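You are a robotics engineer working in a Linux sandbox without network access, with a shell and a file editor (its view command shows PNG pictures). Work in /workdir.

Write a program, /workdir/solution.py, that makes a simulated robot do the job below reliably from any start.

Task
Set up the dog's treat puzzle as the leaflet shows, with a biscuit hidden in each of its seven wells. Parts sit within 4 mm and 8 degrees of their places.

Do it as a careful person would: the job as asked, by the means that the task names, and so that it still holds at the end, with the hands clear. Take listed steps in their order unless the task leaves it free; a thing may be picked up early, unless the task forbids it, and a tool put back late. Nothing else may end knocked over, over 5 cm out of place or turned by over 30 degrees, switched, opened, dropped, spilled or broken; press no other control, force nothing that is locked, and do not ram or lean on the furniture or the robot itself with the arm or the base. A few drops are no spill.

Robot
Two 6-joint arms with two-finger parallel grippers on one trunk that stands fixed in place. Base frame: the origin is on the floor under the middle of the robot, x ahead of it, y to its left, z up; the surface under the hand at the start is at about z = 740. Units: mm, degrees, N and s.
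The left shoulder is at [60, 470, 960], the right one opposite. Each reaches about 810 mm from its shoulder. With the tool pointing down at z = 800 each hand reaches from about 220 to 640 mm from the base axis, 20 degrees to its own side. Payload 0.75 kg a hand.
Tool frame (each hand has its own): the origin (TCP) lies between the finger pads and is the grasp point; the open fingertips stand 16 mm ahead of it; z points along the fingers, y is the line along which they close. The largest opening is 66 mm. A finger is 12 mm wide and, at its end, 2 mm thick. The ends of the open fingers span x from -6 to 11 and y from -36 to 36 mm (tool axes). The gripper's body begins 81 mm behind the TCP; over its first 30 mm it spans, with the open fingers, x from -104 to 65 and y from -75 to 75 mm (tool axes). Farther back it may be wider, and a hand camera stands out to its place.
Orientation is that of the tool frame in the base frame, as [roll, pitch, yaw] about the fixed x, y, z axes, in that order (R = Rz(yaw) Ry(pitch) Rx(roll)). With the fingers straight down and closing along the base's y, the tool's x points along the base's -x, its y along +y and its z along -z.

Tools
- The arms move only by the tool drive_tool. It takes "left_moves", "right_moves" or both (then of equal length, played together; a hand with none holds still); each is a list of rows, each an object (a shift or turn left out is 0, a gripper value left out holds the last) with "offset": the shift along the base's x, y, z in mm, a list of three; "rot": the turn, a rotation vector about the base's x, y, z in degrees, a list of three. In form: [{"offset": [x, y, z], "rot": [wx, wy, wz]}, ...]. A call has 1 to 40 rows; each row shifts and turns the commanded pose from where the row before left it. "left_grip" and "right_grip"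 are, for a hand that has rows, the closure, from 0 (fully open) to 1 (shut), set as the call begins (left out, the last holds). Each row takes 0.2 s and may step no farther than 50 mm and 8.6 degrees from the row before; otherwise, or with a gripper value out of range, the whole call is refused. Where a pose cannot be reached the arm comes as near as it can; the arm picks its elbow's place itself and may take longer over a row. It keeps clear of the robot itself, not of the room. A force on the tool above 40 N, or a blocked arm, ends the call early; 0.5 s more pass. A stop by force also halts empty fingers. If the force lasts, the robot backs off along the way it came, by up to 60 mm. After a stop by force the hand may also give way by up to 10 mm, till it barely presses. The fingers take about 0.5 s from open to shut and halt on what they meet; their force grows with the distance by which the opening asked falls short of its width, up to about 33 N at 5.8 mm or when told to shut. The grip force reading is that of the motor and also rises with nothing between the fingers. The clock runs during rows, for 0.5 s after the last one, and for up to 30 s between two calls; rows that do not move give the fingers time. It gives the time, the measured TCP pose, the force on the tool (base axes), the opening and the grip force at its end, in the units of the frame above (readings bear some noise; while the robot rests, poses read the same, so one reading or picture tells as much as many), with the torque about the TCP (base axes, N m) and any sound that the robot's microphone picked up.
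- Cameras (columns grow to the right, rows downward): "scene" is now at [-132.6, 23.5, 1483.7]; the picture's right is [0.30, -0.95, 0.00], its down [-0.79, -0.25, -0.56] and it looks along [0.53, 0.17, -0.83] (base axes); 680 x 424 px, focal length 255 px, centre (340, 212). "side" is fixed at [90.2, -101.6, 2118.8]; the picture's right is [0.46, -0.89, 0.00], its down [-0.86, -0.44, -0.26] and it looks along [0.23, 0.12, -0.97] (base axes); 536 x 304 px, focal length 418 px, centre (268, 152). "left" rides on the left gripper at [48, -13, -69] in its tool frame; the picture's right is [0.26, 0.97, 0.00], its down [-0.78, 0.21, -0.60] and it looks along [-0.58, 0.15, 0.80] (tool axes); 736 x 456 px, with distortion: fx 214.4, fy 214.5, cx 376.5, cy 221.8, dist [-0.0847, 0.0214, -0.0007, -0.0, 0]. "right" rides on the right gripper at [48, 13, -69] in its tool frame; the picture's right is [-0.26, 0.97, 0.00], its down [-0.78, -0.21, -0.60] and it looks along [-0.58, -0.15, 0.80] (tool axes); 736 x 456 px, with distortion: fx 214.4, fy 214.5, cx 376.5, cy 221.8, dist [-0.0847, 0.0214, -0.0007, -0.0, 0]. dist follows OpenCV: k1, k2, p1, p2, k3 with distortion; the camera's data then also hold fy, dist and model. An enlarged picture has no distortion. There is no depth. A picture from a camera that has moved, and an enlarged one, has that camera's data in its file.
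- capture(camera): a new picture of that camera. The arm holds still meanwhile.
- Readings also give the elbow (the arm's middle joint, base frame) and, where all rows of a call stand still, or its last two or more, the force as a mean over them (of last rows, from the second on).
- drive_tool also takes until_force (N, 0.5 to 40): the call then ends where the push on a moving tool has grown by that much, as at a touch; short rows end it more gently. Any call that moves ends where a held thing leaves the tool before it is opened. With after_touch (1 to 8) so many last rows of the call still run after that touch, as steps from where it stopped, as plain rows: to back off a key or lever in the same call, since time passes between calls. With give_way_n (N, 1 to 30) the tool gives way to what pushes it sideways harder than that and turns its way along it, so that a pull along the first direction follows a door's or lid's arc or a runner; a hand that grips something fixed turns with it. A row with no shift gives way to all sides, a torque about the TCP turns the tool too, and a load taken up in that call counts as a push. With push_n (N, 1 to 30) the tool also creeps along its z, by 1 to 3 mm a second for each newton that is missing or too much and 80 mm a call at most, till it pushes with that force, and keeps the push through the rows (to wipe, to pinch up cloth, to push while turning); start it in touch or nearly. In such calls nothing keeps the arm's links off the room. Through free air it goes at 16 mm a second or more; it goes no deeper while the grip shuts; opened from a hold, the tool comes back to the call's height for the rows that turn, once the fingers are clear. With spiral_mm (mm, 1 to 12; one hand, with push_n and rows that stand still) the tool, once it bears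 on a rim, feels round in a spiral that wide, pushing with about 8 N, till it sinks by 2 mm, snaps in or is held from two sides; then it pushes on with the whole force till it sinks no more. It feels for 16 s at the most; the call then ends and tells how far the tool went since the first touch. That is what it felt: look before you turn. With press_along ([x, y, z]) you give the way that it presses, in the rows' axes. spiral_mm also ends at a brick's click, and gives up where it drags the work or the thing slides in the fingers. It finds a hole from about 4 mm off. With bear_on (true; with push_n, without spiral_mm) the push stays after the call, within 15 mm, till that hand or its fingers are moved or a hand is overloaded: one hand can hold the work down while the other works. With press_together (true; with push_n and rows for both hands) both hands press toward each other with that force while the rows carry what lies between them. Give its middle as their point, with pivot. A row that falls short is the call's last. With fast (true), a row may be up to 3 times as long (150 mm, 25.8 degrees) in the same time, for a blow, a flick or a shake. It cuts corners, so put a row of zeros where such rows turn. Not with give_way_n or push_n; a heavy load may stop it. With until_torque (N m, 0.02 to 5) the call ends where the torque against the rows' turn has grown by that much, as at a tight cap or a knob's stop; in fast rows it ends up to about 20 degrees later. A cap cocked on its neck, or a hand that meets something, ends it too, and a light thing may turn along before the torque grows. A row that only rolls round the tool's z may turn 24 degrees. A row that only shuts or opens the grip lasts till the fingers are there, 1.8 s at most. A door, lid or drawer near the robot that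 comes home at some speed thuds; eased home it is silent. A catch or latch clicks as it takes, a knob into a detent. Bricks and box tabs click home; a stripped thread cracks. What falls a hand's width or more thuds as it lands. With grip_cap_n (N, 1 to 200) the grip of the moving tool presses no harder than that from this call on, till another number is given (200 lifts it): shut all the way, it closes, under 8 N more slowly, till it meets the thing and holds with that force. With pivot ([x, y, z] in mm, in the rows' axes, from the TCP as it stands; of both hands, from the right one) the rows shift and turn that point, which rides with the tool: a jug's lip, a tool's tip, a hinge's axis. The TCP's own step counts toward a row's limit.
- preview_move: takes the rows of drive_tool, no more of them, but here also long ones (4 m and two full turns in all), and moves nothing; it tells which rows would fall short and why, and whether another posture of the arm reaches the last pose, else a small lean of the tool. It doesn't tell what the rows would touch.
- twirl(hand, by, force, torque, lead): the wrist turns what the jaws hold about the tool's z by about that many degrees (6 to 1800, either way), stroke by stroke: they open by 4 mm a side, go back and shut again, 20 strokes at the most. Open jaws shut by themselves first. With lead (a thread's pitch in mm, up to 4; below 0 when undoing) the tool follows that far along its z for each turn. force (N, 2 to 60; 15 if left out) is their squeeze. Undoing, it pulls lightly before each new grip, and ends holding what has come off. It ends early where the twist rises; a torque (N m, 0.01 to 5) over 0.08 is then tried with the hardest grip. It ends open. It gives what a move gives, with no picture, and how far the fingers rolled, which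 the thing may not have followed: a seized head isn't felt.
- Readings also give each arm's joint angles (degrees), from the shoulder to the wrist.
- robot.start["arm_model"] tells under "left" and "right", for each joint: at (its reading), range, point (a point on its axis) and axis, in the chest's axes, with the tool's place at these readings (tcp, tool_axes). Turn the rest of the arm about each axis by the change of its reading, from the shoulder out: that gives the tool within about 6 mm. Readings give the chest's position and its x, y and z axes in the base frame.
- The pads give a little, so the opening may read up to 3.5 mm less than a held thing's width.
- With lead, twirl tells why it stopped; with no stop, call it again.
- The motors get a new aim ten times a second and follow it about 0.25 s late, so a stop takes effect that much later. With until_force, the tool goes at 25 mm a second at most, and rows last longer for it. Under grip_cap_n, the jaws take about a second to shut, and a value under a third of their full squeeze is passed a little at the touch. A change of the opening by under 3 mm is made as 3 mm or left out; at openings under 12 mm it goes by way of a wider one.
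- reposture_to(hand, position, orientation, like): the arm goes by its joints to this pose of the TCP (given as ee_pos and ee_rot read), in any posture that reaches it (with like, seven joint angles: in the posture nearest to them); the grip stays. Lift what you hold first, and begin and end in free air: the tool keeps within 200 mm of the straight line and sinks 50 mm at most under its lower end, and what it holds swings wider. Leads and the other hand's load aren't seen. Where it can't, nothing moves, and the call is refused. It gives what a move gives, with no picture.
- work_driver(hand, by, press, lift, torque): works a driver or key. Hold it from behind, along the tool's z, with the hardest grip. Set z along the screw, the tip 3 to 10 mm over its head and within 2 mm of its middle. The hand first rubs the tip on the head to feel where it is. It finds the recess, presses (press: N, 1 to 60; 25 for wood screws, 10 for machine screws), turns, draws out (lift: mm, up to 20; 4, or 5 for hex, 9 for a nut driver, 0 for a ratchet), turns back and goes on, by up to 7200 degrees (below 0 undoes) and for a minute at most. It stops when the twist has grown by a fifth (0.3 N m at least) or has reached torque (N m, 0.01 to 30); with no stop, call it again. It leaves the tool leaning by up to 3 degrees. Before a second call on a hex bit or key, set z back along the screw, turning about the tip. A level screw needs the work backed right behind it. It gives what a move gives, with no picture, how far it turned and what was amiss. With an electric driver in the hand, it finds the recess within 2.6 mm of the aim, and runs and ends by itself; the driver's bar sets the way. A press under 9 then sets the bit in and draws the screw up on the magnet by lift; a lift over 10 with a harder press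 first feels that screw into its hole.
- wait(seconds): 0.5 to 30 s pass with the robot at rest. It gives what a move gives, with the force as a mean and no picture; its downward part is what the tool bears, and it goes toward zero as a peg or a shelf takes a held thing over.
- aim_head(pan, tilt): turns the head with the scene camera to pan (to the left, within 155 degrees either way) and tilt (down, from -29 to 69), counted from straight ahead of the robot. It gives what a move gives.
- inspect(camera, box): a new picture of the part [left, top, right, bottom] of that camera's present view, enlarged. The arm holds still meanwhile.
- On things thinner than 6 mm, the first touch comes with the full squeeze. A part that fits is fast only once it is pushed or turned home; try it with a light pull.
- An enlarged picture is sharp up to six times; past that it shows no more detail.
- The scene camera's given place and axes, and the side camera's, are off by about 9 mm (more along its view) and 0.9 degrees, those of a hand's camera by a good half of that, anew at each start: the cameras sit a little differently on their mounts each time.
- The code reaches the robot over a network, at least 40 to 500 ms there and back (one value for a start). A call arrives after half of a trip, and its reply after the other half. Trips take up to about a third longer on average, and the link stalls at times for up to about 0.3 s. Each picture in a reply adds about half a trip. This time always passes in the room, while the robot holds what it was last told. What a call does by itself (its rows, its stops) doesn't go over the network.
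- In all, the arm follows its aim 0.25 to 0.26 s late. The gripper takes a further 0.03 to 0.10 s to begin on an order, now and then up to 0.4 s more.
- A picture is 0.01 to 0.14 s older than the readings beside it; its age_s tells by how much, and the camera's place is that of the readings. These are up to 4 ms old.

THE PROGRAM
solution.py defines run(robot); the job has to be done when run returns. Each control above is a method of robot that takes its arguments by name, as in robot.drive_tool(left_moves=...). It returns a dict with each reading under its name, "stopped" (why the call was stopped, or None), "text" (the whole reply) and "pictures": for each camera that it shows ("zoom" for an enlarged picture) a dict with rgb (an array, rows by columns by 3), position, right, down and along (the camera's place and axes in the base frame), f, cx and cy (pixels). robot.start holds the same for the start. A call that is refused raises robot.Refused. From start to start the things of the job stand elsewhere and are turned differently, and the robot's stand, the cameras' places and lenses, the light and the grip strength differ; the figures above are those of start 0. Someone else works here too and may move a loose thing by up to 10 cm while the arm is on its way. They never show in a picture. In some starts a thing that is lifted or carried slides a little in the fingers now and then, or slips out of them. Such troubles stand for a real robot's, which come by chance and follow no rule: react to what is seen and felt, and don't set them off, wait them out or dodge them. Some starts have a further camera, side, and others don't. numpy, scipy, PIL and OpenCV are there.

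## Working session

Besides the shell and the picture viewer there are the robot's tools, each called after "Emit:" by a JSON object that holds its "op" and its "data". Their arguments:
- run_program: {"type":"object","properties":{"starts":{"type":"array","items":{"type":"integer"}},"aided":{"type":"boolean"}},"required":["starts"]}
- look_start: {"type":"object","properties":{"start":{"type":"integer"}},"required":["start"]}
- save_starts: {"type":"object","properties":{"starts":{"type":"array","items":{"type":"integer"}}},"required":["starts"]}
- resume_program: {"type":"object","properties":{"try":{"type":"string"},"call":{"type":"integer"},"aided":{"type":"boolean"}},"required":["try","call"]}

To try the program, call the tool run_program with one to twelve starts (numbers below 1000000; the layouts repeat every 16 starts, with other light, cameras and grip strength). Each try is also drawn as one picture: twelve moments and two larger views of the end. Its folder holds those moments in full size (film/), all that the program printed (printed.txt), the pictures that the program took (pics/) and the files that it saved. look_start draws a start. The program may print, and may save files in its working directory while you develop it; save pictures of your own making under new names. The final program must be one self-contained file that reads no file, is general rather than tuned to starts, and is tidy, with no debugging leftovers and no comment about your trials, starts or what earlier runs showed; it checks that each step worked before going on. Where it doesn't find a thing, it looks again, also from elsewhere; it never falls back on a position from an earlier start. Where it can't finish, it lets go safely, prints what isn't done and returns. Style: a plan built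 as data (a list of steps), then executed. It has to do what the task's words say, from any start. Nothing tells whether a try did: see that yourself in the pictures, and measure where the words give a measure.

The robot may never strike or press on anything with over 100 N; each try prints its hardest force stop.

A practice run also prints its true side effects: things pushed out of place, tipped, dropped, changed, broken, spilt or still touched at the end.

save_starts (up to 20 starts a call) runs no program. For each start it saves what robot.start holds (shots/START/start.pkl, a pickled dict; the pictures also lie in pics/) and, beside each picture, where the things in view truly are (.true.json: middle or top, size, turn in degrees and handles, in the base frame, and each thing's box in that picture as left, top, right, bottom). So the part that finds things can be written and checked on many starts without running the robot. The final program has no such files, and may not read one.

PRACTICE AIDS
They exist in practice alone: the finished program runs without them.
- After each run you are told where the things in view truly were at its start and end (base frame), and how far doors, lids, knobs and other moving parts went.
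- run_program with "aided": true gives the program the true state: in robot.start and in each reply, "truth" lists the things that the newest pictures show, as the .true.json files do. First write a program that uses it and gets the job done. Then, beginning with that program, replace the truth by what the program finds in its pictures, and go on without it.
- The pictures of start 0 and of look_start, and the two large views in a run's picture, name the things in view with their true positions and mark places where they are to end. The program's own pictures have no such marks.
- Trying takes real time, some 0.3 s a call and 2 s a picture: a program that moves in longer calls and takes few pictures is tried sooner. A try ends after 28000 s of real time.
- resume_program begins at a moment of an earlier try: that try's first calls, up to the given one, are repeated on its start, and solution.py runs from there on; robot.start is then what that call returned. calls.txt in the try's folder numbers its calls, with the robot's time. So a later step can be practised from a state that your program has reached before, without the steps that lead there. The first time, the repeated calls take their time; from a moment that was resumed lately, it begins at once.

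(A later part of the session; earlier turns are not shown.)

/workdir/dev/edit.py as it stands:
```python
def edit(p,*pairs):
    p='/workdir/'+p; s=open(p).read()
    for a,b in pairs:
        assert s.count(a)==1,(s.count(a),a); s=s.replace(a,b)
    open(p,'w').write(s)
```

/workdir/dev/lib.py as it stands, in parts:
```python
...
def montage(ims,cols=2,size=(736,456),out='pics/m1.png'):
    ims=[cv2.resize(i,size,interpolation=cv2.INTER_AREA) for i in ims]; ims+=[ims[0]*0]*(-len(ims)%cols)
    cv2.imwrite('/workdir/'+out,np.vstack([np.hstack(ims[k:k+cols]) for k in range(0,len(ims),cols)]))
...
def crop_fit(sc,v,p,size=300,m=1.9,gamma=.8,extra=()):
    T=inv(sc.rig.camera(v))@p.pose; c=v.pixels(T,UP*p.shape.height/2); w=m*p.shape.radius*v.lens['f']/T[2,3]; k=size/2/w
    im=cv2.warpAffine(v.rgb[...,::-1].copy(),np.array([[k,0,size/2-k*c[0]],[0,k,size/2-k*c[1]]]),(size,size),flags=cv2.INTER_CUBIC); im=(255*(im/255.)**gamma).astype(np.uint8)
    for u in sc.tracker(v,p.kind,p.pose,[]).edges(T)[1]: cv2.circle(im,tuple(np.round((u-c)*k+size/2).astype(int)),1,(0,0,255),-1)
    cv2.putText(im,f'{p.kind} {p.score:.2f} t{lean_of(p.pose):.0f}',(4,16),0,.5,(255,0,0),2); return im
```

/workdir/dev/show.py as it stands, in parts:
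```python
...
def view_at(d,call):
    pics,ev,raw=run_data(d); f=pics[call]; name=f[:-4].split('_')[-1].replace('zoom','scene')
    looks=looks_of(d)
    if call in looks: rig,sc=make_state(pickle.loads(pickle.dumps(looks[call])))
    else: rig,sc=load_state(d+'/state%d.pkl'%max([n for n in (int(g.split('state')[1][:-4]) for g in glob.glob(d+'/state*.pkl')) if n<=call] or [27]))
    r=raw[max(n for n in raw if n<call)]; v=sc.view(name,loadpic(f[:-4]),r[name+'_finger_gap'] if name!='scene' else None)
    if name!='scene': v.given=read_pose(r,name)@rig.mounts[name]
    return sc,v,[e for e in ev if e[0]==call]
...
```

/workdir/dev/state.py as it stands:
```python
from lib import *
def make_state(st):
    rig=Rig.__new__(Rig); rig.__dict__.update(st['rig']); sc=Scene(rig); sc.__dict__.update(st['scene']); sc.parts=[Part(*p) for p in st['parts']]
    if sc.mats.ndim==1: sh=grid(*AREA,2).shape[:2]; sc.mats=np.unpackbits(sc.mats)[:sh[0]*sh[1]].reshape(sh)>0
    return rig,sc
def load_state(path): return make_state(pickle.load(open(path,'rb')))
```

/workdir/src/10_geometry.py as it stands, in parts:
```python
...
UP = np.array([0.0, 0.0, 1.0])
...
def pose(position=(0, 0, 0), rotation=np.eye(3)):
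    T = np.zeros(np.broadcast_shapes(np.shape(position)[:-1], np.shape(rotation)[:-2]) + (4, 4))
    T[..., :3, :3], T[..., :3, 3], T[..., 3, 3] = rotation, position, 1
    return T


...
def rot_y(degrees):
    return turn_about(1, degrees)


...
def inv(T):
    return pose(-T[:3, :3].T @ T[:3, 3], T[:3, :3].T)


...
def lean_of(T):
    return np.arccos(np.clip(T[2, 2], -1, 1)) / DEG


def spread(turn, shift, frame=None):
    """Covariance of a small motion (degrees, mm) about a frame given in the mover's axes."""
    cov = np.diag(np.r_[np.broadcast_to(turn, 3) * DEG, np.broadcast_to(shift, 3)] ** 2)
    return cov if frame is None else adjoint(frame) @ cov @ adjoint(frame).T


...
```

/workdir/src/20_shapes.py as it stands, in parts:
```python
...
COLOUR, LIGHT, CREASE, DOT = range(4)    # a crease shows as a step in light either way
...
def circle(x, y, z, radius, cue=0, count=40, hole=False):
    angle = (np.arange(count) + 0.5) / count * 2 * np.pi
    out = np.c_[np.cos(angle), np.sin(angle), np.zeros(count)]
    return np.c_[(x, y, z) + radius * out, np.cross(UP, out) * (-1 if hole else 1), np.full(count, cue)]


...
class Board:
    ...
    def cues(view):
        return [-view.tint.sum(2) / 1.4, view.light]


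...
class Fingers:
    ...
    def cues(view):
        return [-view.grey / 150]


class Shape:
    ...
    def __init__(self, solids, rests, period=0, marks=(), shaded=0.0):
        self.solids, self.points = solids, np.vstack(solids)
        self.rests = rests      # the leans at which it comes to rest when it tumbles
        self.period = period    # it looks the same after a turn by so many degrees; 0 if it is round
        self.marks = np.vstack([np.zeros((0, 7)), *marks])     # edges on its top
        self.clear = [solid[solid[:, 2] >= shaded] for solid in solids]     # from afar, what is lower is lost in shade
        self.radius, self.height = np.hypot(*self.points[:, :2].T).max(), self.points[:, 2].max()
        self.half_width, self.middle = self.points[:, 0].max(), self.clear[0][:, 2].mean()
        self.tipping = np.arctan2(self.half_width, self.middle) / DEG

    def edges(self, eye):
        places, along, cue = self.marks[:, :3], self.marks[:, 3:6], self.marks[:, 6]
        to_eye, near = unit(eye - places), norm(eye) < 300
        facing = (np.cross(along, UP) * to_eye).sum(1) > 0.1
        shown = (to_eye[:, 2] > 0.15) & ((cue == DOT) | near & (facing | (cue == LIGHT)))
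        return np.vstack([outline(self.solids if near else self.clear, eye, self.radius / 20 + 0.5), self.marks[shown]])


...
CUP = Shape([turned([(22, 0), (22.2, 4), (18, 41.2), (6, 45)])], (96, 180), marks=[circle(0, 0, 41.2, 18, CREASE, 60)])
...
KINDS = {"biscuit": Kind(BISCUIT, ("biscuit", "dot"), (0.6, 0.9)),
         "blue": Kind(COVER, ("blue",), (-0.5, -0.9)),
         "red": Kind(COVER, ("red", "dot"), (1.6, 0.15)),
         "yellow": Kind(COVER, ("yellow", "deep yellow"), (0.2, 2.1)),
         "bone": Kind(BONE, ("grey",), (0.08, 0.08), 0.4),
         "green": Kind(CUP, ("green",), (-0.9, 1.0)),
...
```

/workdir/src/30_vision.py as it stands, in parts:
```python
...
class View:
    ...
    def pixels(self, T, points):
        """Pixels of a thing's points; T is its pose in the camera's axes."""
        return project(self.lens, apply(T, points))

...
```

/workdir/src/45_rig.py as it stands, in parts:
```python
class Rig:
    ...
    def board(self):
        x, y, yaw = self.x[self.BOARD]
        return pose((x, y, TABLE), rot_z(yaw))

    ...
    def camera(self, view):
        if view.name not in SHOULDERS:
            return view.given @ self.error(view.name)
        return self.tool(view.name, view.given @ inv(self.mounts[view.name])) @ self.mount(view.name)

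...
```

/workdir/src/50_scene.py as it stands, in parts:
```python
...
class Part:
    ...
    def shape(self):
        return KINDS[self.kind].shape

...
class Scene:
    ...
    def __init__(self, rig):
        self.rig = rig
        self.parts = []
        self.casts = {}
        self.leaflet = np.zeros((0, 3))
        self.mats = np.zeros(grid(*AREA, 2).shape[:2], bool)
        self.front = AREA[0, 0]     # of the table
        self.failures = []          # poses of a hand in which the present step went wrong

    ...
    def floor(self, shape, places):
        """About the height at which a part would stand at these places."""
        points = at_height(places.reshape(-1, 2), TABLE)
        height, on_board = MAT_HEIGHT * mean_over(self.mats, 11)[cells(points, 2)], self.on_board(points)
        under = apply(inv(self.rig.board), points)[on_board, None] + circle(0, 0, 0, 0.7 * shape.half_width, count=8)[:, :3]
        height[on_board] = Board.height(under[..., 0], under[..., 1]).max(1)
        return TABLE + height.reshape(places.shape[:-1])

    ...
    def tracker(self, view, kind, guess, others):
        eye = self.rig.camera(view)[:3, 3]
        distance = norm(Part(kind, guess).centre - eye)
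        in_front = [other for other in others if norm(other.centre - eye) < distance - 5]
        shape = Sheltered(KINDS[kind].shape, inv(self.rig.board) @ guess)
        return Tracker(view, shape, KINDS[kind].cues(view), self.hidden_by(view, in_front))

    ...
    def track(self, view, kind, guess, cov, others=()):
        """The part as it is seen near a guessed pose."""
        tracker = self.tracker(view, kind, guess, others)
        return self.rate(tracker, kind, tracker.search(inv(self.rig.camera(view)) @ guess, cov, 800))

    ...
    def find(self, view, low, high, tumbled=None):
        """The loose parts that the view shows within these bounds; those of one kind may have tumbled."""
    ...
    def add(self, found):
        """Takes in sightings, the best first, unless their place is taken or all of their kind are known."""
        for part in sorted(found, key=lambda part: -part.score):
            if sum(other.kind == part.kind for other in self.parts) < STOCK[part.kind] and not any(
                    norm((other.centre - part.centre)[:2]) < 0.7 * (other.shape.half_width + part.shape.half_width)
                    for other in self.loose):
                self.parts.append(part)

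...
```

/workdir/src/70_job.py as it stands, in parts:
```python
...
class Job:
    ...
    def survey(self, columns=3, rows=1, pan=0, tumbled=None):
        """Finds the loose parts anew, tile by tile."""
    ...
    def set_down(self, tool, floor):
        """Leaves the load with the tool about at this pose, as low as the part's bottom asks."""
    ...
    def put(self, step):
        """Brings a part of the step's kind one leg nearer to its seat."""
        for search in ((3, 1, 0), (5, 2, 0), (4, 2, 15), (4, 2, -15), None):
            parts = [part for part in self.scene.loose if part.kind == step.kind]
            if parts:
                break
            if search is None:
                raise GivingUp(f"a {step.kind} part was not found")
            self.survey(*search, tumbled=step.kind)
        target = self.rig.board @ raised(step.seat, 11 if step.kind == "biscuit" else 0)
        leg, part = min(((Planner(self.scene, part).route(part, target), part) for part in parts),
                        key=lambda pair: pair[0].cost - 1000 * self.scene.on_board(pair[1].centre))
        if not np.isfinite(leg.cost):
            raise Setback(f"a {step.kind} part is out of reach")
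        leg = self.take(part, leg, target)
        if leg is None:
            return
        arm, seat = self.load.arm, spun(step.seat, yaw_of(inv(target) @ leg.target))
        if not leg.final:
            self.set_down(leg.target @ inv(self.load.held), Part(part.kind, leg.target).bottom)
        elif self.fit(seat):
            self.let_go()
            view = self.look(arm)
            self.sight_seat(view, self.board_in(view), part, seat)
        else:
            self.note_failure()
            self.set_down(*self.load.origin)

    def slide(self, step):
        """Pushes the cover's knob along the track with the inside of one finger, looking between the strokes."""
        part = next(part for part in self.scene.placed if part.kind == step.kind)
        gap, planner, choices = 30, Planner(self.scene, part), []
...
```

```bash
cd /workdir && cat dev/hook.py dev/t13.py dev/show.py dev/summ.py dev/sq; ls runs; diff -r old/src_v2 src | head -400
```

```text
# ================================================================ DEV HOOK
import pickle, time, copy, os, traceback
np.set_printoptions(precision=1, suppress=True, linewidth=200)
DEV = dict(calls=0, truth=None, events=[], ctl=[], t=0.0, file=None)
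def _log(*a):
    if DEV['file'] is None: DEV['file'] = open('dev.txt', 'w')
    print(f"[{DEV['calls']}]", *a, file=DEV['file'], flush=True)
class _Robot:
    def __init__(self, robot):
        self._r, self.start, self.Refused = robot, robot.start, robot.Refused
    def __getattr__(self, name):
        f = getattr(self._r, name)
        def call(**kw):
            DEV['calls'] += 1
            r = f(**kw)
            if 'time_s' in r and name != 'capture': DEV.setdefault('raw', []).append((DEV['calls'], name, kw, {k: v for k, v in r.items() if k not in ('pictures', 'truth')}))
            if r.get('truth'): DEV['truth'] = r['truth']
            DEV['t'] = r.get('time_s', DEV['t']); DEV['reply'] = r
            if r.get('stopped') or 'reach' in r['text'] or 'sound' in r['text'].lower() or 'heard' in r['text'].lower(): _log('REPLY', name, r.get('stopped'), r['text'][:400].replace('\n', ' | '))
            return r
        return call
def _kind(t): return [k for k in ('biscuit', 'blue', 'red', 'yellow', 'bone', 'green', 'orange', 'board', '') if k in t['name']][0]
def _true(scene, part):
    tr = DEV['truth'] or []
    b = [t for t in tr if _kind(t) == 'board']
    if b: DEV['B'] = pose(b[0]['centre'][:2] + [740], rot_z(b[0]['yaw']))
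    c = [t for t in tr if _kind(t) == part.kind]
    if not c or 'B' not in DEV: return ''
    mine = apply(inv(scene.rig.board) @ part.pose, UP * part.shape.height / 2)
    t = min(c, key=lambda t: norm(apply(inv(DEV['B']), t['centre']) - mine))
    return f"true {apply(inv(DEV['B']), t['centre']) - UP * part.shape.height / 2} tilt {t['tilt']}" + (f" yaw {wrap(t['yaw'] - yaw_of(DEV['B']), 180):.0f}" if part.shape.period else '')
def _desc(scene, part):
    T = inv(scene.rig.board) @ part.pose
    return f"{part.kind} {part.score:.2f} at {T[:3, 3]} lean {lean_of(T):.1f} yaw {wrap(yaw_of(T), 180):.1f}"
def _wrap(cls, name):
    def deco(g):
        f = getattr(cls, name)
        setattr(cls, name, lambda self, *a, **k: g(f, self, *a, **k))
    return deco
@_wrap(Scene, 'view')
def _(f, self, *a, **k):
    v = f(self, *a, **k); v.call = DEV['calls']
    if 'job' in DEV: DEV.setdefault('looks', {})[v.call] = copy.deepcopy(_state(DEV['job'], False))
    return v
@_wrap(Job, 'work')
def _(f, self): DEV['job'] = self; return f(self)
@_wrap(Job, 'note_failure')
def _(f, self): _log('NOTE failure'); return f(self)
@_wrap(Scene, 'track')
def _(f, self, view, *a, **k):
    p = f(self, view, *a, **k); _log('  track', _desc(self, p), _true(self, p))
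    DEV['events'].append((view.call, view.name, p.kind, inv(self.rig.camera(view)) @ p.pose, p.score)); return p
@_wrap(Scene, 'find')
def _(f, self, view, *a, **k):
    F = f(self, view, *a, **k)
    for p in F:
        DEV['events'].append((view.call, view.name, p.kind, inv(self.rig.camera(view)) @ p.pose, p.score))
        if view.name != 'scene': _log('  found', _desc(self, p), _true(self, p))
    return F
@_wrap(Scene, 'sight_board')
def _(f, self, view, *a, **k):
    before = inv(self.rig.camera(view)) @ self.rig.board
    B = f(self, view, *a, **k)
    if B is None: _log('  board NOT SEEN', DEV['bfit'])
    else:
        T = inv(self.rig.camera(view)) @ B; DEV['events'].append((view.call, view.name, 'board', T, 1))
        _log('  board', DEV['bfit'], 'off', motion_of(inv(before) @ T) / np.repeat([DEG, 1], 3), 'rest', motion_of(inv(self.rig.board) @ B) / np.repeat([DEG, 1], 3))
    return B
@_wrap(Arm, 'move')
def _(f, self, goal, *a, **k):
    d0 = difference(goal, self.tool); f(self, goal, *a, **k)
    _log('  move', self.side, d0, '->', difference(self.tool, goal), 'F', np.array(DEV['reply'][self.side + '_wrist_force']))
@_wrap(Arm, 'follow')
def _(f, self, *s, **k):
    f(self, *s, **k); _log('  follow', self.side, s[-1][-1][:3, 3], '->', difference(self.tool, s[-1][-1]), 'q', self.q.round())
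@_wrap(Arm, 'drive')
def _(f, self, s, *a, **k):
    before = (self.q, self.aim.copy(), self.way.copy(), self.trim.copy()); f(self, s, *a, **k)
    DEV['ctl'].append((DEV['calls'], self.side, *before, s[-1][-1], self.q, self.aim.copy(), self.way.copy(), k.get('free', True), len(s)))
@_wrap(Arm, 'set_gap')
def _(f, self, gap, **k):
    t = self.tool; f(self, gap, **k); _log('  gap', gap, '->', self.gap, 'force', DEV['reply'][self.side + '_gripper_force'], 'moved', difference(self.tool, t)[:3])
@_wrap(Arm, 'reposture')
def _(f, self, T):
    f(self, T); _log('reposture', self.aim - self.q, DEV['reply']['text'][:200].replace('\n', ' | '))
@_wrap(Job, 'take')
def _(f, self, part, leg, *a):
    _log('TAKE', _desc(self.scene, part), leg.side, 'tilt', leg.grip.tilt, f'cost {leg.cost:.1f}', 'final', leg.final); r = f(self, part, leg, *a)
    _log('TOOK', r and (r.side, r.grip.tilt, int(r.azimuth), round(float(r.cost), 1), r.final)); return r
@_wrap(Job, 'fit')
def _(f, self, *a):
    n = DEV['calls']; r = f(self, *a); _log('FIT', self.load.part.kind, r, DEV['calls'] - n); return r
@_wrap(Job, 'sight_seat')
def _(f, self, view, board, part, *a):
    f(self, view, board, part, *a); _log('SEAT', part.kind, None if part.seat is None else part.seat[:2, 3])
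@_wrap(Job, 'review')
def _(f, self):
    f(self); _log('REVIEW', [str(s) for s in self.undone])
@_wrap(Setback, '__init__')
def _(f, self, *a):
    f(self, *a); _log('SETBACK', *a)
@_wrap(Tracker, 'search')
def _(f, self, *a, **k):
    r = f(self, *a, **k)
    if isinstance(self.shape, Board): DEV['bfit'] = f'{r.match:.2f}/{r.count}'
    return r
@_wrap(Job, 'survey')
def _(f, self, *a):
    f(self, *a); _log('SURVEY', len(self.scene.parts), 'front', self.scene.front, [(p.kind[:3], round(float(p.score), 2)) for p in self.scene.loose])
def _state(job, mats=True):
    return dict(rig=job.rig.__dict__, scene={k: v if mats or k != 'mats' else np.packbits(v) for k, v in job.scene.__dict__.items() if k not in ('rig', 'parts')}, parts=[(p.kind, p.pose, p.score, p.seat) for p in job.scene.parts],
                arms={s: {k: v for k, v in a.__dict__.items() if k not in ('robot', 'rig')} for s, a in job.arms.items()}, out=job.out and job.out.side, calls=DEV['calls'])
def _stepper(name):
    @_wrap(Job, name)
    def _(f, self, step):
        pickle.dump(_state(self), open(f"state{DEV['calls']}.pkl", 'wb'))
        _log('STEP', self.plan.index(step), step, f"t {DEV['t']:.0f} cpu {time.process_time():.0f} real {time.time() - DEV['t0']:.0f}"); return f(self, step)
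_stepper('put'); _stepper('slide')
_run = run
def run(robot):
    DEV['t0'] = time.time()
    if RESUME:
        st = pickle.load(open(RESUME, 'rb')); DEV['calls'] = st['calls']
        def init(self, robot, plan):
            self.robot, self.plan, self.load, self.rig = robot, plan, None, Rig.__new__(Rig); self.rig.__dict__.update(st['rig']); self.scene = Scene(self.rig); self.scene.__dict__.update(st['scene'])
            self.scene.parts = [Part(*p) for p in st['parts']]; self.arms = {s: Arm.__new__(Arm) for s in SHOULDERS}
            for s, a in self.arms.items(): a.__dict__.update(st['arms'][s], robot=robot, rig=self.rig)
            self.out, self.uncalibrated = st['out'] and self.arms[st['out']], []
        Job.__init__, Job.prepare = init, lambda self: None
        stock = Job.take_stock
        def first(self): Job.take_stock = stock
        Job.take_stock = first
    if PICK is not None:
        plan2 = [s for i, s in enumerate(leaflet_plan()) if i in PICK]; globals()['leaflet_plan'] = lambda: plan2
    try: _run(_Robot(robot))
    except Exception: _log(traceback.format_exc()); print(traceback.format_exc()[-600:])
    _log('END', f"t {DEV['t']:.0f} cpu {time.process_time():.0f} real {time.time() - DEV['t0']:.0f}")
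    pickle.dump(DEV.get('raw'), open('raw.pkl', 'wb')); pickle.dump(DEV.get('looks', {}), open('looks.pkl', 'wb'))
    pickle.dump((DEV['events'], DEV['ctl']), open('events.pkl', 'wb'))
"""t13.py run:call:kind ... : find with tumbled near the logged look"""
from show import *
ims=[]
for a in sys.argv[1:]:
    d,call,kind=a.split(':'); sc,v,ev=view_at('runs/'+d,int(call)); C=sc.rig.camera(v)
    if v.name!='scene':
        c=apply(C@inv(sc.rig.mount(v.name)),Fingers.END)[:2]; lo,hi=c-70,c+70
    else: lo,hi=AREA
    t=time.time(); F=[p for p in sc.find(v,lo,hi,kind) if p.kind==kind]
    print(a,f'{time.time()-t:.1f}s',[(round(float(p.score),2),(inv(sc.rig.board)@p.pose)[:3,3].round(1).tolist(),round(lean_of(p.pose))) for p in F])
    ims+=[crop_fit(sc,v,p,m=2.2) for p in F[:2]]
    for p in F[:1]:
        if lean_of(p.pose)>33 and v.name!='scene':
            t=time.time(); leg=Planner(sc,p).route(p,sc.rig.board); print('   leg',round(leg.cost,1),leg.side,leg.grip and (leg.grip.tilt,leg.azimuth,round(lean_of(leg.target))),f'{time.time()-t:.1f}s')
montage(ims[:12],4,(300,300))
"""show.py run:call ... -> pics/m1.png, crops round the last tracked part of each call"""
from state import *
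import re
from functools import lru_cache
@lru_cache(4)
def run_data(d):
    caps=[int(l.split()[0]) for l in open(d+'/calls.txt') if 'capture' in l or 'inspect' in l]
    pics=sorted((f for f in glob.glob(d+'/pics/*.png') if '/000_' not in f),key=lambda f:int(os.path.basename(f).split('_')[0]))
    return dict(zip(caps,pics)),pickle.load(open(d+'/events.pkl','rb'))[0],{r[0]:r[3] for r in pickle.load(open(d+'/raw.pkl','rb'))}
@lru_cache(2)
def looks_of(d): return pickle.load(open(d+'/looks.pkl','rb')) if os.path.exists(d+'/looks.pkl') else {}
def view_at(d,call):
    pics,ev,raw=run_data(d); f=pics[call]; name=f[:-4].split('_')[-1].replace('zoom','scene')
    looks=looks_of(d)
    if call in looks: rig,sc=make_state(pickle.loads(pickle.dumps(looks[call])))
    else: rig,sc=load_state(d+'/state%d.pkl'%max([n for n in (int(g.split('state')[1][:-4]) for g in glob.glob(d+'/state*.pkl')) if n<=call] or [27]))
    r=raw[max(n for n in raw if n<call)]; v=sc.view(name,loadpic(f[:-4]),r[name+'_finger_gap'] if name!='scene' else None)
    if name!='scene': v.given=read_pose(r,name)@rig.mounts[name]
    return sc,v,[e for e in ev if e[0]==call]
if __name__=='__main__':
    ims=[]
    for a in sys.argv[1:]:
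        d,call,*k=a.split(':'); d='runs/'+d; sc,v,ev=view_at(d,int(call)); ev=[e for e in ev if e[2]!='board']
        if k==['w'] or not ev: ims.append(cv2.resize(v.rgb[...,::-1],(484,300))[:,92:392].copy()); continue
        e=ev[int(k[0]) if k else -1]; ims.append(crop_fit(sc,v,Part(e[2],sc.rig.camera(v)@e[3],e[4])))
    montage(ims,min(len(ims),4),(300,300))
import sys,re
for d in sys.argv[1:]:
    L=open(d+'/dev.txt').read().split('\n'); out=[]; last=None
    for l in L:
        m=re.match(r"\[(\d+)\] (STEP (\d+) (\w+) (\w+)|END)",l)
        if m:
            if last and last[2]==m[3]: last[3]+=1; continue
            if last: out.append(f"{last[1]}{int(m[1])-last[0]}"+(f"x{last[3]}" if last[3]>1 else ''))
            last=[int(m[1]),('>' if m[4]=='slide' else (m[5] or '')[:2]),m[3],1]
    print(d.split('/')[-1],' '.join(out),*[l for l in L if 'END' in l][-1:])
    for l in L:
        if re.search(r"SETBACK|NOT SEEN|TOOK None|Traceback|Error|NOTE|False \d|SEAT \w+ None|REVIEW \['|thud",l): print('    ',l[:150])
#!/bin/bash
awk -F'[][]' -v a=$2 -v b=$3 '$2>=a && $2<=b' /workdir/runs/$1/dev.txt | grep -v "${4:-zzzz}" | cut -c1-190 | sed -E 's/ +/ /g; s/\[ /[/g'; echo
002_start0
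003_start0
003_start1
003_start16
003_start17
003_start2
003_start3
003_start4
003_start5
003_start6
003_start7
004_start3
005_start7
006_start10
006_start11
006_start13
006_start14
006_start15
006_start20
006_start21
006_start9
007_start8
008_start9
009_start14
009_start4
009_start9
010_start14
011_start14
012_start4
013_start0
013_start1
013_start2
013_start3
013_start4
013_start5
013_start6
013_start7
014_start10
014_start11
014_start12
014_start13
014_start14
014_start15
014_start8
014_start9
diff -r old/src_v2/20_shapes.py src/20_shapes.py
154,155c154,156
<     def __init__(self, solids, period=0, marks=(), shaded=0.0):
<         self.solids = solids
---
>     def __init__(self, solids, rests, period=0, marks=(), shaded=0.0):
>         self.solids, self.points = solids, np.vstack(solids)
>         self.rests = rests      # the leans at which it comes to rest when it tumbles
159,161c160,162
<         points = np.vstack(solids)
<         self.radius, self.height = np.hypot(*points[:, :2].T).max(), points[:, 2].max()
<         self.half_width, self.middle = points[:, 0].max(), self.clear[0][:, 2].mean()
---
>         self.radius, self.height = np.hypot(*self.points[:, :2].T).max(), self.points[:, 2].max()
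>         self.half_width, self.middle = self.points[:, 0].max(), self.clear[0][:, 2].mean()
>         self.tipping = np.arctan2(self.half_width, self.middle) / DEG
172c173
< BISCUIT = Shape([turned([(12, 0), (13, 1.4), (13, 13.5), (11.9, 14.9)])],
---
> BISCUIT = Shape([turned([(12, 0), (13, 1.4), (13, 13.5), (11.9, 14.9)])], (40, 90),
174,175c175,176
< CUP = Shape([turned([(22, 0), (22.2, 4), (18, 41.2), (6, 45)])], marks=[circle(0, 0, 41.2, 18, CREASE, 60)])
< COVER = Shape([box(26.5, 28, 0, 4.5, 0.8), turned([(10, 4.5), (10, 25.6), (8.6, 27)], count=24)], 180,
---
> CUP = Shape([turned([(22, 0), (22.2, 4), (18, 41.2), (6, 45)])], (96, 180), marks=[circle(0, 0, 41.2, 18, CREASE, 60)])
> COVER = Shape([box(26.5, 28, 0, 4.5, 0.8), turned([(10, 4.5), (10, 25.6), (8.6, 27)], count=24)], (129, 180), 180,
178c179
<              + [turned([(7, 12), (7, 26), (5, 28.1)], *lobe, 16) for lobe in LOBES], 180,
---
>              + [turned([(7, 12), (7, 26), (5, 28.1)], *lobe, 16) for lobe in LOBES], (100, 136, 180), 180,
diff -r old/src_v2/50_scene.py src/50_scene.py
54c54,64
<         return apply(self.pose, self.shape.solids[0])[:, 2].min()
---
>         return apply(self.pose, self.shape.points)[:, 2].min()
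> 
>     @property
>     def peak(self):
>         return max(apply(self.pose, self.shape.points), key=lambda point: point[2])
> 
> 
> def laid(shape, place, rotation):
>     """The pose of a shape that is turned so, with its middle over the place and its lowest point as high as that."""
>     T = pose(place, rotation) @ pose(-UP * shape.middle)
>     return raised(T, place[2] - apply(T, shape.points)[..., 2].min())
140c150
<             if fit.match > 0.5 and fit.count > 120:
---
>             if fit.match > 0.5 and fit.count > 80:
189a200,202
>     def in_well(self, part):
>         return self.on_board(part.centre) and part.bottom < TABLE + Board.DECK - 6
> 
220c233,234
<             part.score = fit.match * np.sqrt(stands_out) * min(fill / 0.6, 1) * min(fit.count / 30, 1)
---
>             framed = view.inside(view.pixels(fit.pose, part.shape.points)).mean()
>             part.score = fit.match * np.sqrt(stands_out) * min(fill / 0.6, 1) * min(fit.count / 30, framed / 0.8, 1)
228c242
<     def examine(self, view, kind, place, others=()):
---
>     def examine(self, view, kind, place, others):
232d245
<         tip = min(200 / shape.radius, 15)
234,236d246
<         fits = [tracker.search(to_camera @ pose(place, rot_z(yaw)), spread((tip, tip, turn), (5, 5, 2)), 800, 3)
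<                 for yaw in ((0, 30, 60) if shape.period else (0,))]
<         best = inv(to_camera) @ max(fits, key=lambda fit: fit.match).pose
238,243c248,257
<         for quarter in (0, 90) if shape.period else (0,):
<             start = to_camera @ best @ pose(rotation=rot_z(quarter))
<             flat = to_camera @ pose((*best[:2, 3], place[2]), rot_z(yaw_of(best) + quarter))
<             for lean, rise, bonus in ((tip, 3.0, 0.0), (0.3, doubt, 0.04)):
<                 fit = tracker.refine(start, flat, spread((lean, lean, turn), (8, 8, rise)), (3, 2, 1.5, 1, 0.8, 0.8))
<                 found.append((fit.match + bonus, fit))
---
>         for lean, rise, bonus in ((min(200 / shape.radius, 15), 3.0, 0.0), (0.3, doubt, 0.04)):
>             fits = [tracker.search(to_camera @ pose(place, rot_z(yaw)), spread((lean, lean, turn), (7, 7, 2)), 800, 3)
>                     for yaw in ((0, 30, 60) if shape.period else (0,))]
>             best = inv(to_camera) @ max(fits, key=lambda fit: fit.match).pose
>             for quarter in (0, 90) if shape.period else (0,):
>                 flat = pose((*best[:2, 3], place[2]), rot_z(yaw_of(best) + quarter))
>                 fit = tracker.refine(to_camera @ spun(best, quarter), to_camera @ flat,
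>                                      spread((lean, lean, turn), (8, 8, rise)), (3, 2, 1.5, 1, 0.8, 0.8))
>                 sunk = max(TABLE - 4 - Part(kind, inv(to_camera) @ fit.pose).bottom, 0)
>                 found.append((fit.match + bonus - 0.04 * sunk, fit))
246,247c260,274
<     def find(self, view, low=AREA[0], high=AREA[1]):
<         """The loose parts that the view shows within these bounds."""
---
>     def examine_tumbled(self, view, kind, place, others):
>         """The part lying about there on its side or on its top."""
>         shape, found = KINDS[kind].shape, []
> 
>         def near(guess, turn, shift):
>             return self.track(view, kind, guess, spread(turn, shift, pose(UP * shape.middle, guess[:3, :3].T)), others)
> 
>         for lean, fall, quarter in itertools.product(shape.rests, range(0, 360, 30), (0, 90) if shape.period else (0,)):
>             if lean < 180 or fall < max(shape.period / 2, 1):
>                 found.append(near(laid(shape, place, rot_z(fall) @ rot_y(lean) @ rot_z(quarter)), (7, 7, 12), (8, 8, 2.5)))
>         found = [near(part.pose, 3, 1.5) for part in sorted(found, key=lambda part: -part.score)[:4]]
>         return max(found, key=lambda part: part.score)
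> 
>     def find(self, view, low, high, tumbled=None):
>         """The loose parts that the view shows within these bounds; those of one kind may have tumbled."""
265c292,296
<                 found.append(self.examine(view, name, np.r_[places[i, j], floor[i, j]], placed))
---
>                 place = np.r_[places[i, j], floor[i, j]]
>                 found.append(self.examine(view, name, place, placed))
>                 if name == tumbled and found[-1].score < 0.72:
>                     other = self.examine_tumbled(view, name, place, placed)
>                     found[-1] = other if other.score > max(found[-1].score + 0.1, 0.55) else found[-1]
diff -r old/src_v2/60_planner.py src/60_planner.py
26c26
<         return self.width + 7
---
>         return min(self.width + 7, FULL_GAP)
29c29
<         ends = rot_z(azimuth) @ [self.beyond, 0, self.height + 0.06 * abs(self.tilt)]
---
>         ends = rot_z(azimuth) @ [self.beyond, 0, self.height]
34,35c34
<         allowed = np.isin(AZIMUTHS, self.azimuths or AZIMUTHS)
<         return np.where(allowed, self.penalty + (self.tilt / 25) ** 2, np.inf)
---
>         return np.where(np.isin(AZIMUTHS, self.azimuths or AZIMUTHS), self.penalty, np.inf)
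39,43c38,53
< GRIPS = {BISCUIT: [Grip(tilt, 7.5, 26, 6) for tilt in TILTS],
<          CUP: [Grip(tilt, 26.0, 40, 8) for tilt in TILTS],
<          COVER: [Grip(tilt, 13.0, 20, 20) for tilt in TILTS],
<          BONE: [Grip(tilt, 18.0, 12, 20, (90, 270), 0.16 * tilt) for tilt in TILTS if tilt <= 25]
<          + [Grip(tilt, 17.0, 48, 20, (0, 180), 0.0, 2.0) for tilt in TILTS]}
---
> 
> 
> def from_above(height, width, force, azimuths=(), reach=0.0, penalty=0.0, most=50):
>     return [Grip(tilt, height + 0.06 * abs(tilt), width, force, azimuths, reach * tilt, penalty + (tilt / 25) ** 2)
>             for tilt in TILTS if tilt <= most]
> 
> 
> def from_all_round(height, width, force, azimuths=()):
>     return [Grip(tilt, height - 3 * np.cos(tilt * DEG), width, force, azimuths, 3 * np.sin(tilt * DEG)) for tilt in range(-175, 180, 10)]
> 
> 
> GRIPS = {BISCUIT: from_above(7.5, 26, 6), CUP: from_above(26, 40, 8), COVER: from_above(13, 20, 20),
>          BONE: from_above(18, 12, 20, (90, 270), 0.16, most=25) + from_above(17, 48, 20, (0, 180), penalty=2)}
> RIGHTING_GRIPS = {BISCUIT: from_all_round(7.5, 26, 6), CUP: from_all_round(23, 40, 8),
>                   COVER: from_all_round(2.3, 56, 15, (0, 180)) + from_all_round(2.3, 53, 15, (90, 270)),
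>                   BONE: from_all_round(7, 56, 15, (0, 180)) + from_all_round(7, 53, 15, (90, 270))}
74,78c84,88
<     side: str
<     grip: Grip
<     azimuth: float      # of the grip, in the part's axes
<     target: np.ndarray
<     final: bool
---
>     side: str = None
>     grip: Grip = None
>     azimuth: float = 0.0    # of the grip, in the part's axes
>     target: np.ndarray = None
>     final: bool = False
121,122c131,132
<     def spots(self, part, nearby):
<         """Flat free places, within both arms' reach or else nearby, with the cost of being cramped there."""
---
>     def spots(self, part, near=None):
>         """Flat free places near that point, or else within both arms' reach, with the cost of being cramped there."""
127,130c137
<         remote = np.clip(far - 570, 0, None) / 40
<         if nearby:
<             nearer = part.centre + 60 * unit(min((shoulder - part.centre for shoulder in SHOULDERS.values()), key=norm))
<             remote = np.linalg.norm(self.places - nearer[:2], axis=2) / 40
---
>         remote = (np.clip(far - 570, 0, None) if near is None else np.linalg.norm(self.places - near[:2], axis=2)) / 40
136a144,145
>         if lean_of(part.pose) > 33 and not self.scene.in_well(part):
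>             return self.righting(part)
152,153c161,163
<         for nearby, good_enough in ((False, 2.5), (True, 14)):
<             for cramped, spot in self.spots(part, nearby) if min(leg.cost for leg in legs) > good_enough else ():
---
>         nearer = part.centre + 60 * unit(min((shoulder - part.centre for shoulder in SHOULDERS.values()), key=norm))
>         for near, good_enough in ((None, 2.5), (nearer, 14)):
>             for cramped, spot in self.spots(part, near) if min(leg.cost for leg in legs) > good_enough else ():
158a169,189
> 
>     def righting(self, part):
>         """A leg that leaves a tumbled part nearly upright, or else turned partway, or else only easier to get at."""
>         shape, lean, legs = part.shape, lean_of(part.pose), []
>         leans = {left: (4 * left / shape.tipping) ** 2 for left in range(0, int(0.65 * shape.tipping), 5)}
>         leans.update({rest: 12 for rest in shape.rests if shape.tipping < rest < lean - 30})
>         leans[lean] = 24
>         for side, shoulder in SHOULDERS.items():
>             outward = unit((part.centre - shoulder) * (1, 1, 0))
>             spots = self.spots(part, shoulder + 400 * outward)[:2]
>             for grip in RIGHTING_GRIPS[shape]:
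>                 tools = part.pose @ grip.tool(AZIMUTHS)
>                 take = grip.costs + self.costs(side, tools, grip.wide) + (tools[:, 2, 1] / 0.12) ** 2
>                 azimuth = AZIMUTHS[take.argmin()]
>                 for left, sign, (cramped, spot) in itertools.product(leans, (-1, 1), spots):
>                     if take.min() < 60 and abs(wrap(grip.tilt - sign * left)) <= 55:
>                         targets = laid(shape, spot[:3, 3], rot_z(AZIMUTHS) @ rot_y(sign * left) @ rot_z(-azimuth))
>                         costs = take.min() + self.costs(side, targets @ grip.tool(azimuth), grip.loose) + cramped + leans[left]
>                         costs += 3 * (left > shape.tipping) * targets[:, :3, 2] @ outward
>                         legs.append(Leg(costs.min(), side, grip, azimuth, targets[costs.argmin()], False))
>         return min(legs, key=lambda leg: leg.cost, default=Leg(np.inf))
diff -r old/src_v2/70_job.py src/70_job.py
108c108
<     def survey(self, columns=3, rows=1, pan=0):
---
>     def survey(self, columns=3, rows=1, pan=0, tumbled=None):
115c115
<             found += self.scene.find(self.zoom(wide, low, high), np.subtract(low, 30), np.add(high, 30))
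---
>             found += self.scene.find(self.zoom(wide, low, high), np.subtract(low, 30), np.add(high, 30), tumbled)
129a130,131
>         if self.load is not None:
>             self.load.part.pose = arm.tool @ self.load.held
157c159
<             if self.scene.update(self.scene.find(view, centre - reach, centre + reach), part):
---
>             if self.scene.update(self.scene.find(view, centre - reach, centre + reach, part.kind), part):
167c169
<         if seen.score < 0.45 or any(other.score > seen.score for other in crosswise):
---
>         if seen.score < 0.38 or any(other.score > seen.score for other in crosswise):
177,178c179,180
<         for lean, shift, handicap in ((1.5, doubt, 0.0), (6, 3, 0.05), (14, 7, 0.08)):
<             if seen is None or seen.score < 0.82:
---
>         for lean, shift in ((1.5, doubt), (7, 3), (14, 7)):
>             if seen is None or seen.score < 0.76:
180,184c182,186
<                 other = self.scene.track(view, load.part.kind, load.carried.pose, cov)
<                 seen = other if seen is None or other.score > seen.score + handicap else seen
<         if seen.score > 0.45:
<             load.held = inv(load.arm.tool) @ seen.pose
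<         return seen.score > 0.45
---
>                 other = self.scene.track(view, load.part.kind, load.part.pose, cov)
>                 seen = other if seen is None or other.score > seen.score + 0.12 else seen
>         if seen.score > 0.35:
>             load.held, load.part.pose = inv(load.arm.tool) @ seen.pose, seen.pose
>         return seen.score > 0.35
230c232
<             points = np.vstack([points, apply(self.load.held, distinct(np.vstack(part.shape.solids), 6, 99))])
---
>             points = np.vstack([points, apply(self.load.held, distinct(part.shape.points, 6, 99))])
234a237,251
>     @staticmethod
>     def above(part, tool, height):
>         """The tool's pose raised till the fingers' ends are so high over the part."""
>         return raised(tool, part.peak[2] + height - apply(tool, Fingers.END)[2])
> 
>     def tap(self, arm, part):
>         """Tips a biscuit that is cocked in its well flat, with a touch on its highest edge."""
>         place = part.centre + 0.8 * (part.peak - part.centre)
>         tool = pose((*place[:2], TABLE + Board.DECK + 1), arm.tool[:3, :3]) @ pose(-Fingers.END)
>         self.travel(arm, raised(tool, 22), 4)
>         arm.settle(raised(tool, 15), 1.5)
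>         arm.move(tool, step=3, free=False)
>         arm.lift(35)
>         self.note_failure()
> 
238c255
<         self.travel(arm, raised(part.pose @ leg.grip.tool(leg.azimuth), max(55 - leg.grip.height, 40)), leg.grip.wide)
---
>         self.travel(arm, self.above(part, part.pose @ leg.grip.tool(leg.azimuth), max(55 - part.shape.height, 21)), leg.grip.wide)
244a262,263
>         if self.scene.in_well(part):
>             return self.tap(arm, part)
249,250c268
<         over = part.shape.height - grip.height
<         self.travel(arm, part.pose @ raised(hold, over + 9), grip.wide)
---
>         self.travel(arm, self.above(part, part.pose @ hold, 9), grip.wide)
253c271
<         arm.settle(part.pose @ raised(hold, over + 6), 3)
---
>         arm.settle(self.above(part, part.pose @ hold, 6), 3)
268c286
<         load.arm.lift(part.shape.height - load.grip.height + 25)
---
>         load.arm.follow(line(load.arm.tool, self.above(part, load.arm.tool, 25)), step=12)
297c315
<             now = inv(board) @ load.carried.pose
---
>             now = inv(board) @ load.part.pose
326c344
<         for search in ((3, 1), (5, 2), (4, 2, 15), (4, 2, -15), None):
---
>         for search in ((3, 1, 0), (5, 2, 0), (4, 2, 15), (4, 2, -15), None):
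332c350
<             self.survey(*search)
---
>             self.survey(*search, tumbled=step.kind)
343c361
<             self.set_down(leg.target @ inv(self.load.held), leg.target[2, 3])
---
>             self.set_down(leg.target @ inv(self.load.held), Part(part.kind, leg.target).bottom)
358c376
<             hold = Grip(tilt, 15, 20, 0).tool(azimuth)
---
>             hold = Grip(tilt, 15 + 0.06 * abs(tilt), 20, 0).tool(azimuth)
```

```bash
cd /workdir && cat dev/lib.py dev/state.py | head -80; python3 dev/t13.py 013_start6:547:orange 013_start6:560:orange 013_start6:643:orange 014_start14:304:bone 014_start15:328:green
```

```text
import glob,pickle,json,sys,os,time
for _f in sorted(glob.glob('/workdir/src/*.py')): exec(compile(open(_f).read(),_f,'exec'))
np.set_printoptions(precision=2,suppress=True,linewidth=170)
def loadpic(path):
    c=json.load(open(path+'.json')); c['rgb']=cv2.imread(path+'.png')[...,::-1].copy(); return c
def overlay(tr,T,im=None,col=(0,0,255)):
    im=tr.view.rgb[...,::-1].copy() if im is None else im
    for u in tr.edges(T)[1]: cv2.circle(im,tuple(np.round(u).astype(int)),1,col,-1)
    return im
def montage(ims,cols=2,size=(736,456),out='pics/m1.png'):
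    ims=[cv2.resize(i,size,interpolation=cv2.INTER_AREA) for i in ims]; ims+=[ims[0]*0]*(-len(ims)%cols)
    cv2.imwrite('/workdir/'+out,np.vstack([np.hstack(ims[k:k+cols]) for k in range(0,len(ims),cols)]))
def truth(s):
    th={}
    for f in glob.glob(f'/workdir/shots/{s%16}/pics/*.true.json'):
        for t in json.load(open(f))['things']: th[(t['name'],tuple(t['centre']))]=t
    return list(th.values())
def true_board(s):
    t=[t for t in truth(s) if 'board' in t['name']][0]; return pose(t['centre'][:2]+[740],rot_z(t['yaw']))
def load_rig(s,st):
    rig=Rig(st); rig.x,rig.P,rig.mounts,rig.tints=pickle.load(open('/workdir/dev/rigs.pkl','rb'))[s]; return rig
def kind_of(t):
    return [k for k in('biscuit','blue','red','yellow','bone','green','orange','board') if k in t['name']][0]
def tpose(t,W=np.eye(4)): return W@pose(t['centre'][:2]+[t['foot_top_z'][0]],rot_z(t['yaw'] or 0))
def crop_fit(sc,v,p,size=300,m=1.9,gamma=.8,extra=()):
    T=inv(sc.rig.camera(v))@p.pose; c=v.pixels(T,UP*p.shape.height/2); w=m*p.shape.radius*v.lens['f']/T[2,3]; k=size/2/w
    im=cv2.warpAffine(v.rgb[...,::-1].copy(),np.array([[k,0,size/2-k*c[0]],[0,k,size/2-k*c[1]]]),(size,size),flags=cv2.INTER_CUBIC); im=(255*(im/255.)**gamma).astype(np.uint8)
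    for u in sc.tracker(v,p.kind,p.pose,[]).edges(T)[1]: cv2.circle(im,tuple(np.round((u-c)*k+size/2).astype(int)),1,(0,0,255),-1)
    cv2.putText(im,f'{p.kind} {p.score:.2f} t{lean_of(p.pose):.0f}',(4,16),0,.5,(255,0,0),2); return im
from lib import *
def make_state(st):
    rig=Rig.__new__(Rig); rig.__dict__.update(st['rig']); sc=Scene(rig); sc.__dict__.update(st['scene']); sc.parts=[Part(*p) for p in st['parts']]
    if sc.mats.ndim==1: sh=grid(*AREA,2).shape[:2]; sc.mats=np.unpackbits(sc.mats)[:sh[0]*sh[1]].reshape(sh)>0
    return rig,sc
def load_state(path): return make_state(pickle.load(open(path,'rb')))
013_start6:547:orange 3.3s [(0.59, [-191.9, 21.6, 42.6], 174)]
   leg 18.3 left (-145, np.int64(100), 96) 0.2s
013_start6:560:orange 3.9s []
013_start6:643:orange 4.5s [(0.62, [-193.6, 22.5, 42.0], 178)]
   leg 13.1 left (-125, np.int64(100), 96) 0.2s
014_start14:304:bone 17.8s [(0.77, [13.0, -139.7, 20.3], 158)]
   leg 13.9 left (-125, np.int64(0), 100) 0.2s
014_start15:328:green 1.5s []
```

View /workdir/pics/m1.png

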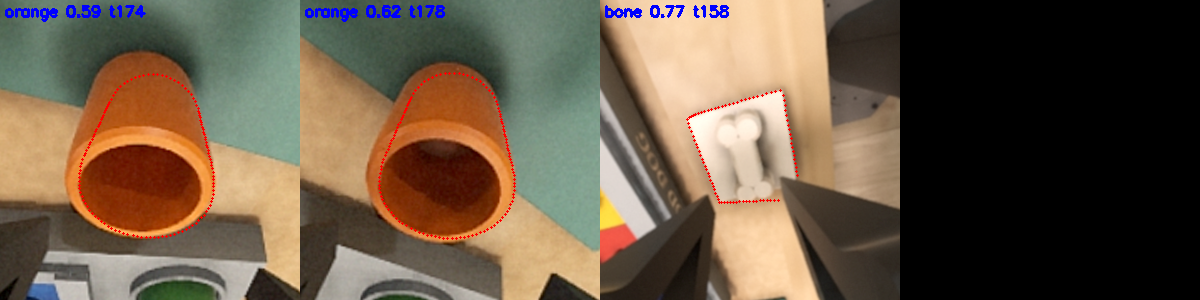

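```bash
cd /workdir && cat > /tmp/e1.py <<'EOF'
import sys; sys.path.insert(0,'dev')
from edit import edit
edit('src/20_shapes.py',
("# edges on its top","# edges on its top and its underside"),
("shown = (to_eye[:, 2] > 0.15) & (","shown = (to_eye[:, 2] * np.where(places[:, 2] > 0, 1, -1) > 0.15) & ("),
("(96, 180), marks=[circle(0, 0, 41.2, 18, CREASE, 60)])","(96, 180),\n            marks=[circle(0, 0, 41.2, 18, CREASE, 60), circle(0, 0, 0, 18.5, LIGHT, 60)])"))
edit('src/50_scene.py',
("        self.failures = []          # poses","        self.fallen = set()         # the kinds of which a part may have tumbled\n        self.failures = []          # poses"),
('''        shape, found = KINDS[kind].shape, []

        def near(guess, turn, shift):
            return self.track(view, kind, guess, spread(turn, shift, pose(UP * shape.middle, guess[:3, :3].T)), others)
''','''        shape, found = KINDS[kind].shape, []

        def near(guess, turn, shift):
            part = self.track(view, kind, guess, spread(turn, shift, pose(UP * shape.middle, guess[:3, :3].T)), others)
            part.score /= 1 + (np.abs(np.subtract(shape.rests, lean_of(part.pose))).min() / 25) ** 2
            return part
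'''),
("(7, 7, 12), (8, 8, 2.5)))","(7, 7, 12), (8, 8, 4)))"),
('''    def find(self, view, low, high, tumbled=None):
        """The loose parts that the view shows within these bounds; those of one kind may have tumbled."""''',
'''    def find(self, view, low, high):
        """The loose parts that the view shows within these bounds."""'''),
("if name == tumbled and found[-1].score < 0.72:","if name in self.fallen and found[-1].score < 0.72:"))
edit('src/70_job.py',
("pan=0, tumbled=None):","pan=0):"),
("np.add(high, 30), tumbled)","np.add(high, 30))"),
("centre + reach, part.kind), part)","centre + reach), part)"),
("            self.survey(*search, tumbled=step.kind)\n","            self.survey(*search)\n            self.scene.fallen.add(step.kind)\n"),
('''            self.set_down(*self.load.origin)
        self.load = None
        if arm''','''            self.set_down(*self.load.origin)
        elif self.load is not None:
            self.scene.fallen.add(self.load.part.kind)
        self.load = None
        if arm'''))
EOF
python3 /tmp/e1.py; sed -i 's/t=time.time(); F=\[p for p in sc.find(v,lo,hi,kind)/sc.fallen={kind}; t=time.time(); F=[p for p in sc.find(v,lo,hi)/' dev/t13.py; python3 dev/t13.py 013_start6:547:orange 013_start6:560:orange 013_start6:643:orange 014_start14:304:bone 014_start15:328:green
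```

```text
013_start6:547:orange 3.5s []
013_start6:560:orange 4.2s []
013_start6:643:orange 4.2s []
014_start14:304:bone 18.2s [(0.71, [12.2, -141.7, 15.9], 171)]
   leg 15.3 left (-175, np.int64(90), 136) 0.4s
014_start15:328:green 1.6s []
```

View /workdir/pics/m1.png

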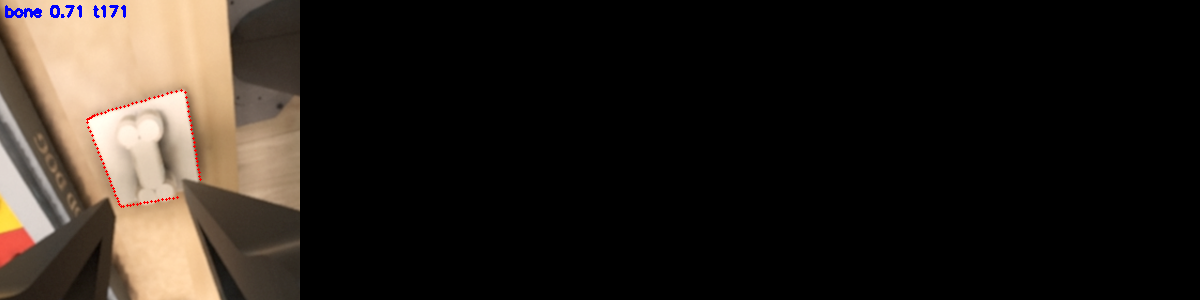

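```bash
cd /workdir && cat > dev/t14.py <<'EOF'
from show import *
ims=[]
for call in (547,560,643):
    sc,v,ev=view_at('runs/013_start6',call)
    for z in (44,48,52):
        g=sc.rig.board@pose((-190,22,z),rot_y(180))
        p=sc.track(v,'orange',g,spread((5,5,5),(5,5,3)))
        print(call,z,round(p.score,2),(inv(sc.rig.board)@p.pose)[:3,3],lean_of(p.pose), sc.floor(CUP,p.pose[:2,3]))
        ims.append(crop_fit(sc,v,p,m=2.2))
    tr=sc.tracker(v,'orange',p.pose,[])
    T=inv(sc.rig.camera(v))@p.pose; c=v.pixels(T,UP*20).astype(int)
    cue=tr.cues[0][max(c[1]-70,0):c[1]+70,c[0]-70:c[0]+70]; ims.append(cv2.cvtColor(np.uint8(np.clip((cue+1.5)*170,0,255)),cv2.COLOR_GRAY2BGR))
montage(ims,4,(300,300))
EOF
python3 dev/t14.py
```

```text
547 44 0.71 [-197.98   19.39   48.12] 176.01143165251446 746.36365
547 48 0.77 [-199.94   19.23   51.22] 177.64161523230743 747.0
547 52 0.77 [-200.01   19.23   51.3 ] 177.65682195366057 747.0
560 44 0.78 [-199.94   19.39   50.84] 177.45076547467576 747.0
560 48 0.78 [-200.06   19.34   51.02] 177.50878817134847 747.0
560 52 0.79 [-200.15   19.31   51.18] 177.53511047196315 747.0
643 44 0.8 [-199.09   17.95   50.13] 177.34299942336088 747.0
643 48 0.81 [-199.29   17.89   50.48] 177.4686063319947 747.0
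643 52 0.81 [-199.38   17.86   50.66] 177.52358772261505 747.0
```

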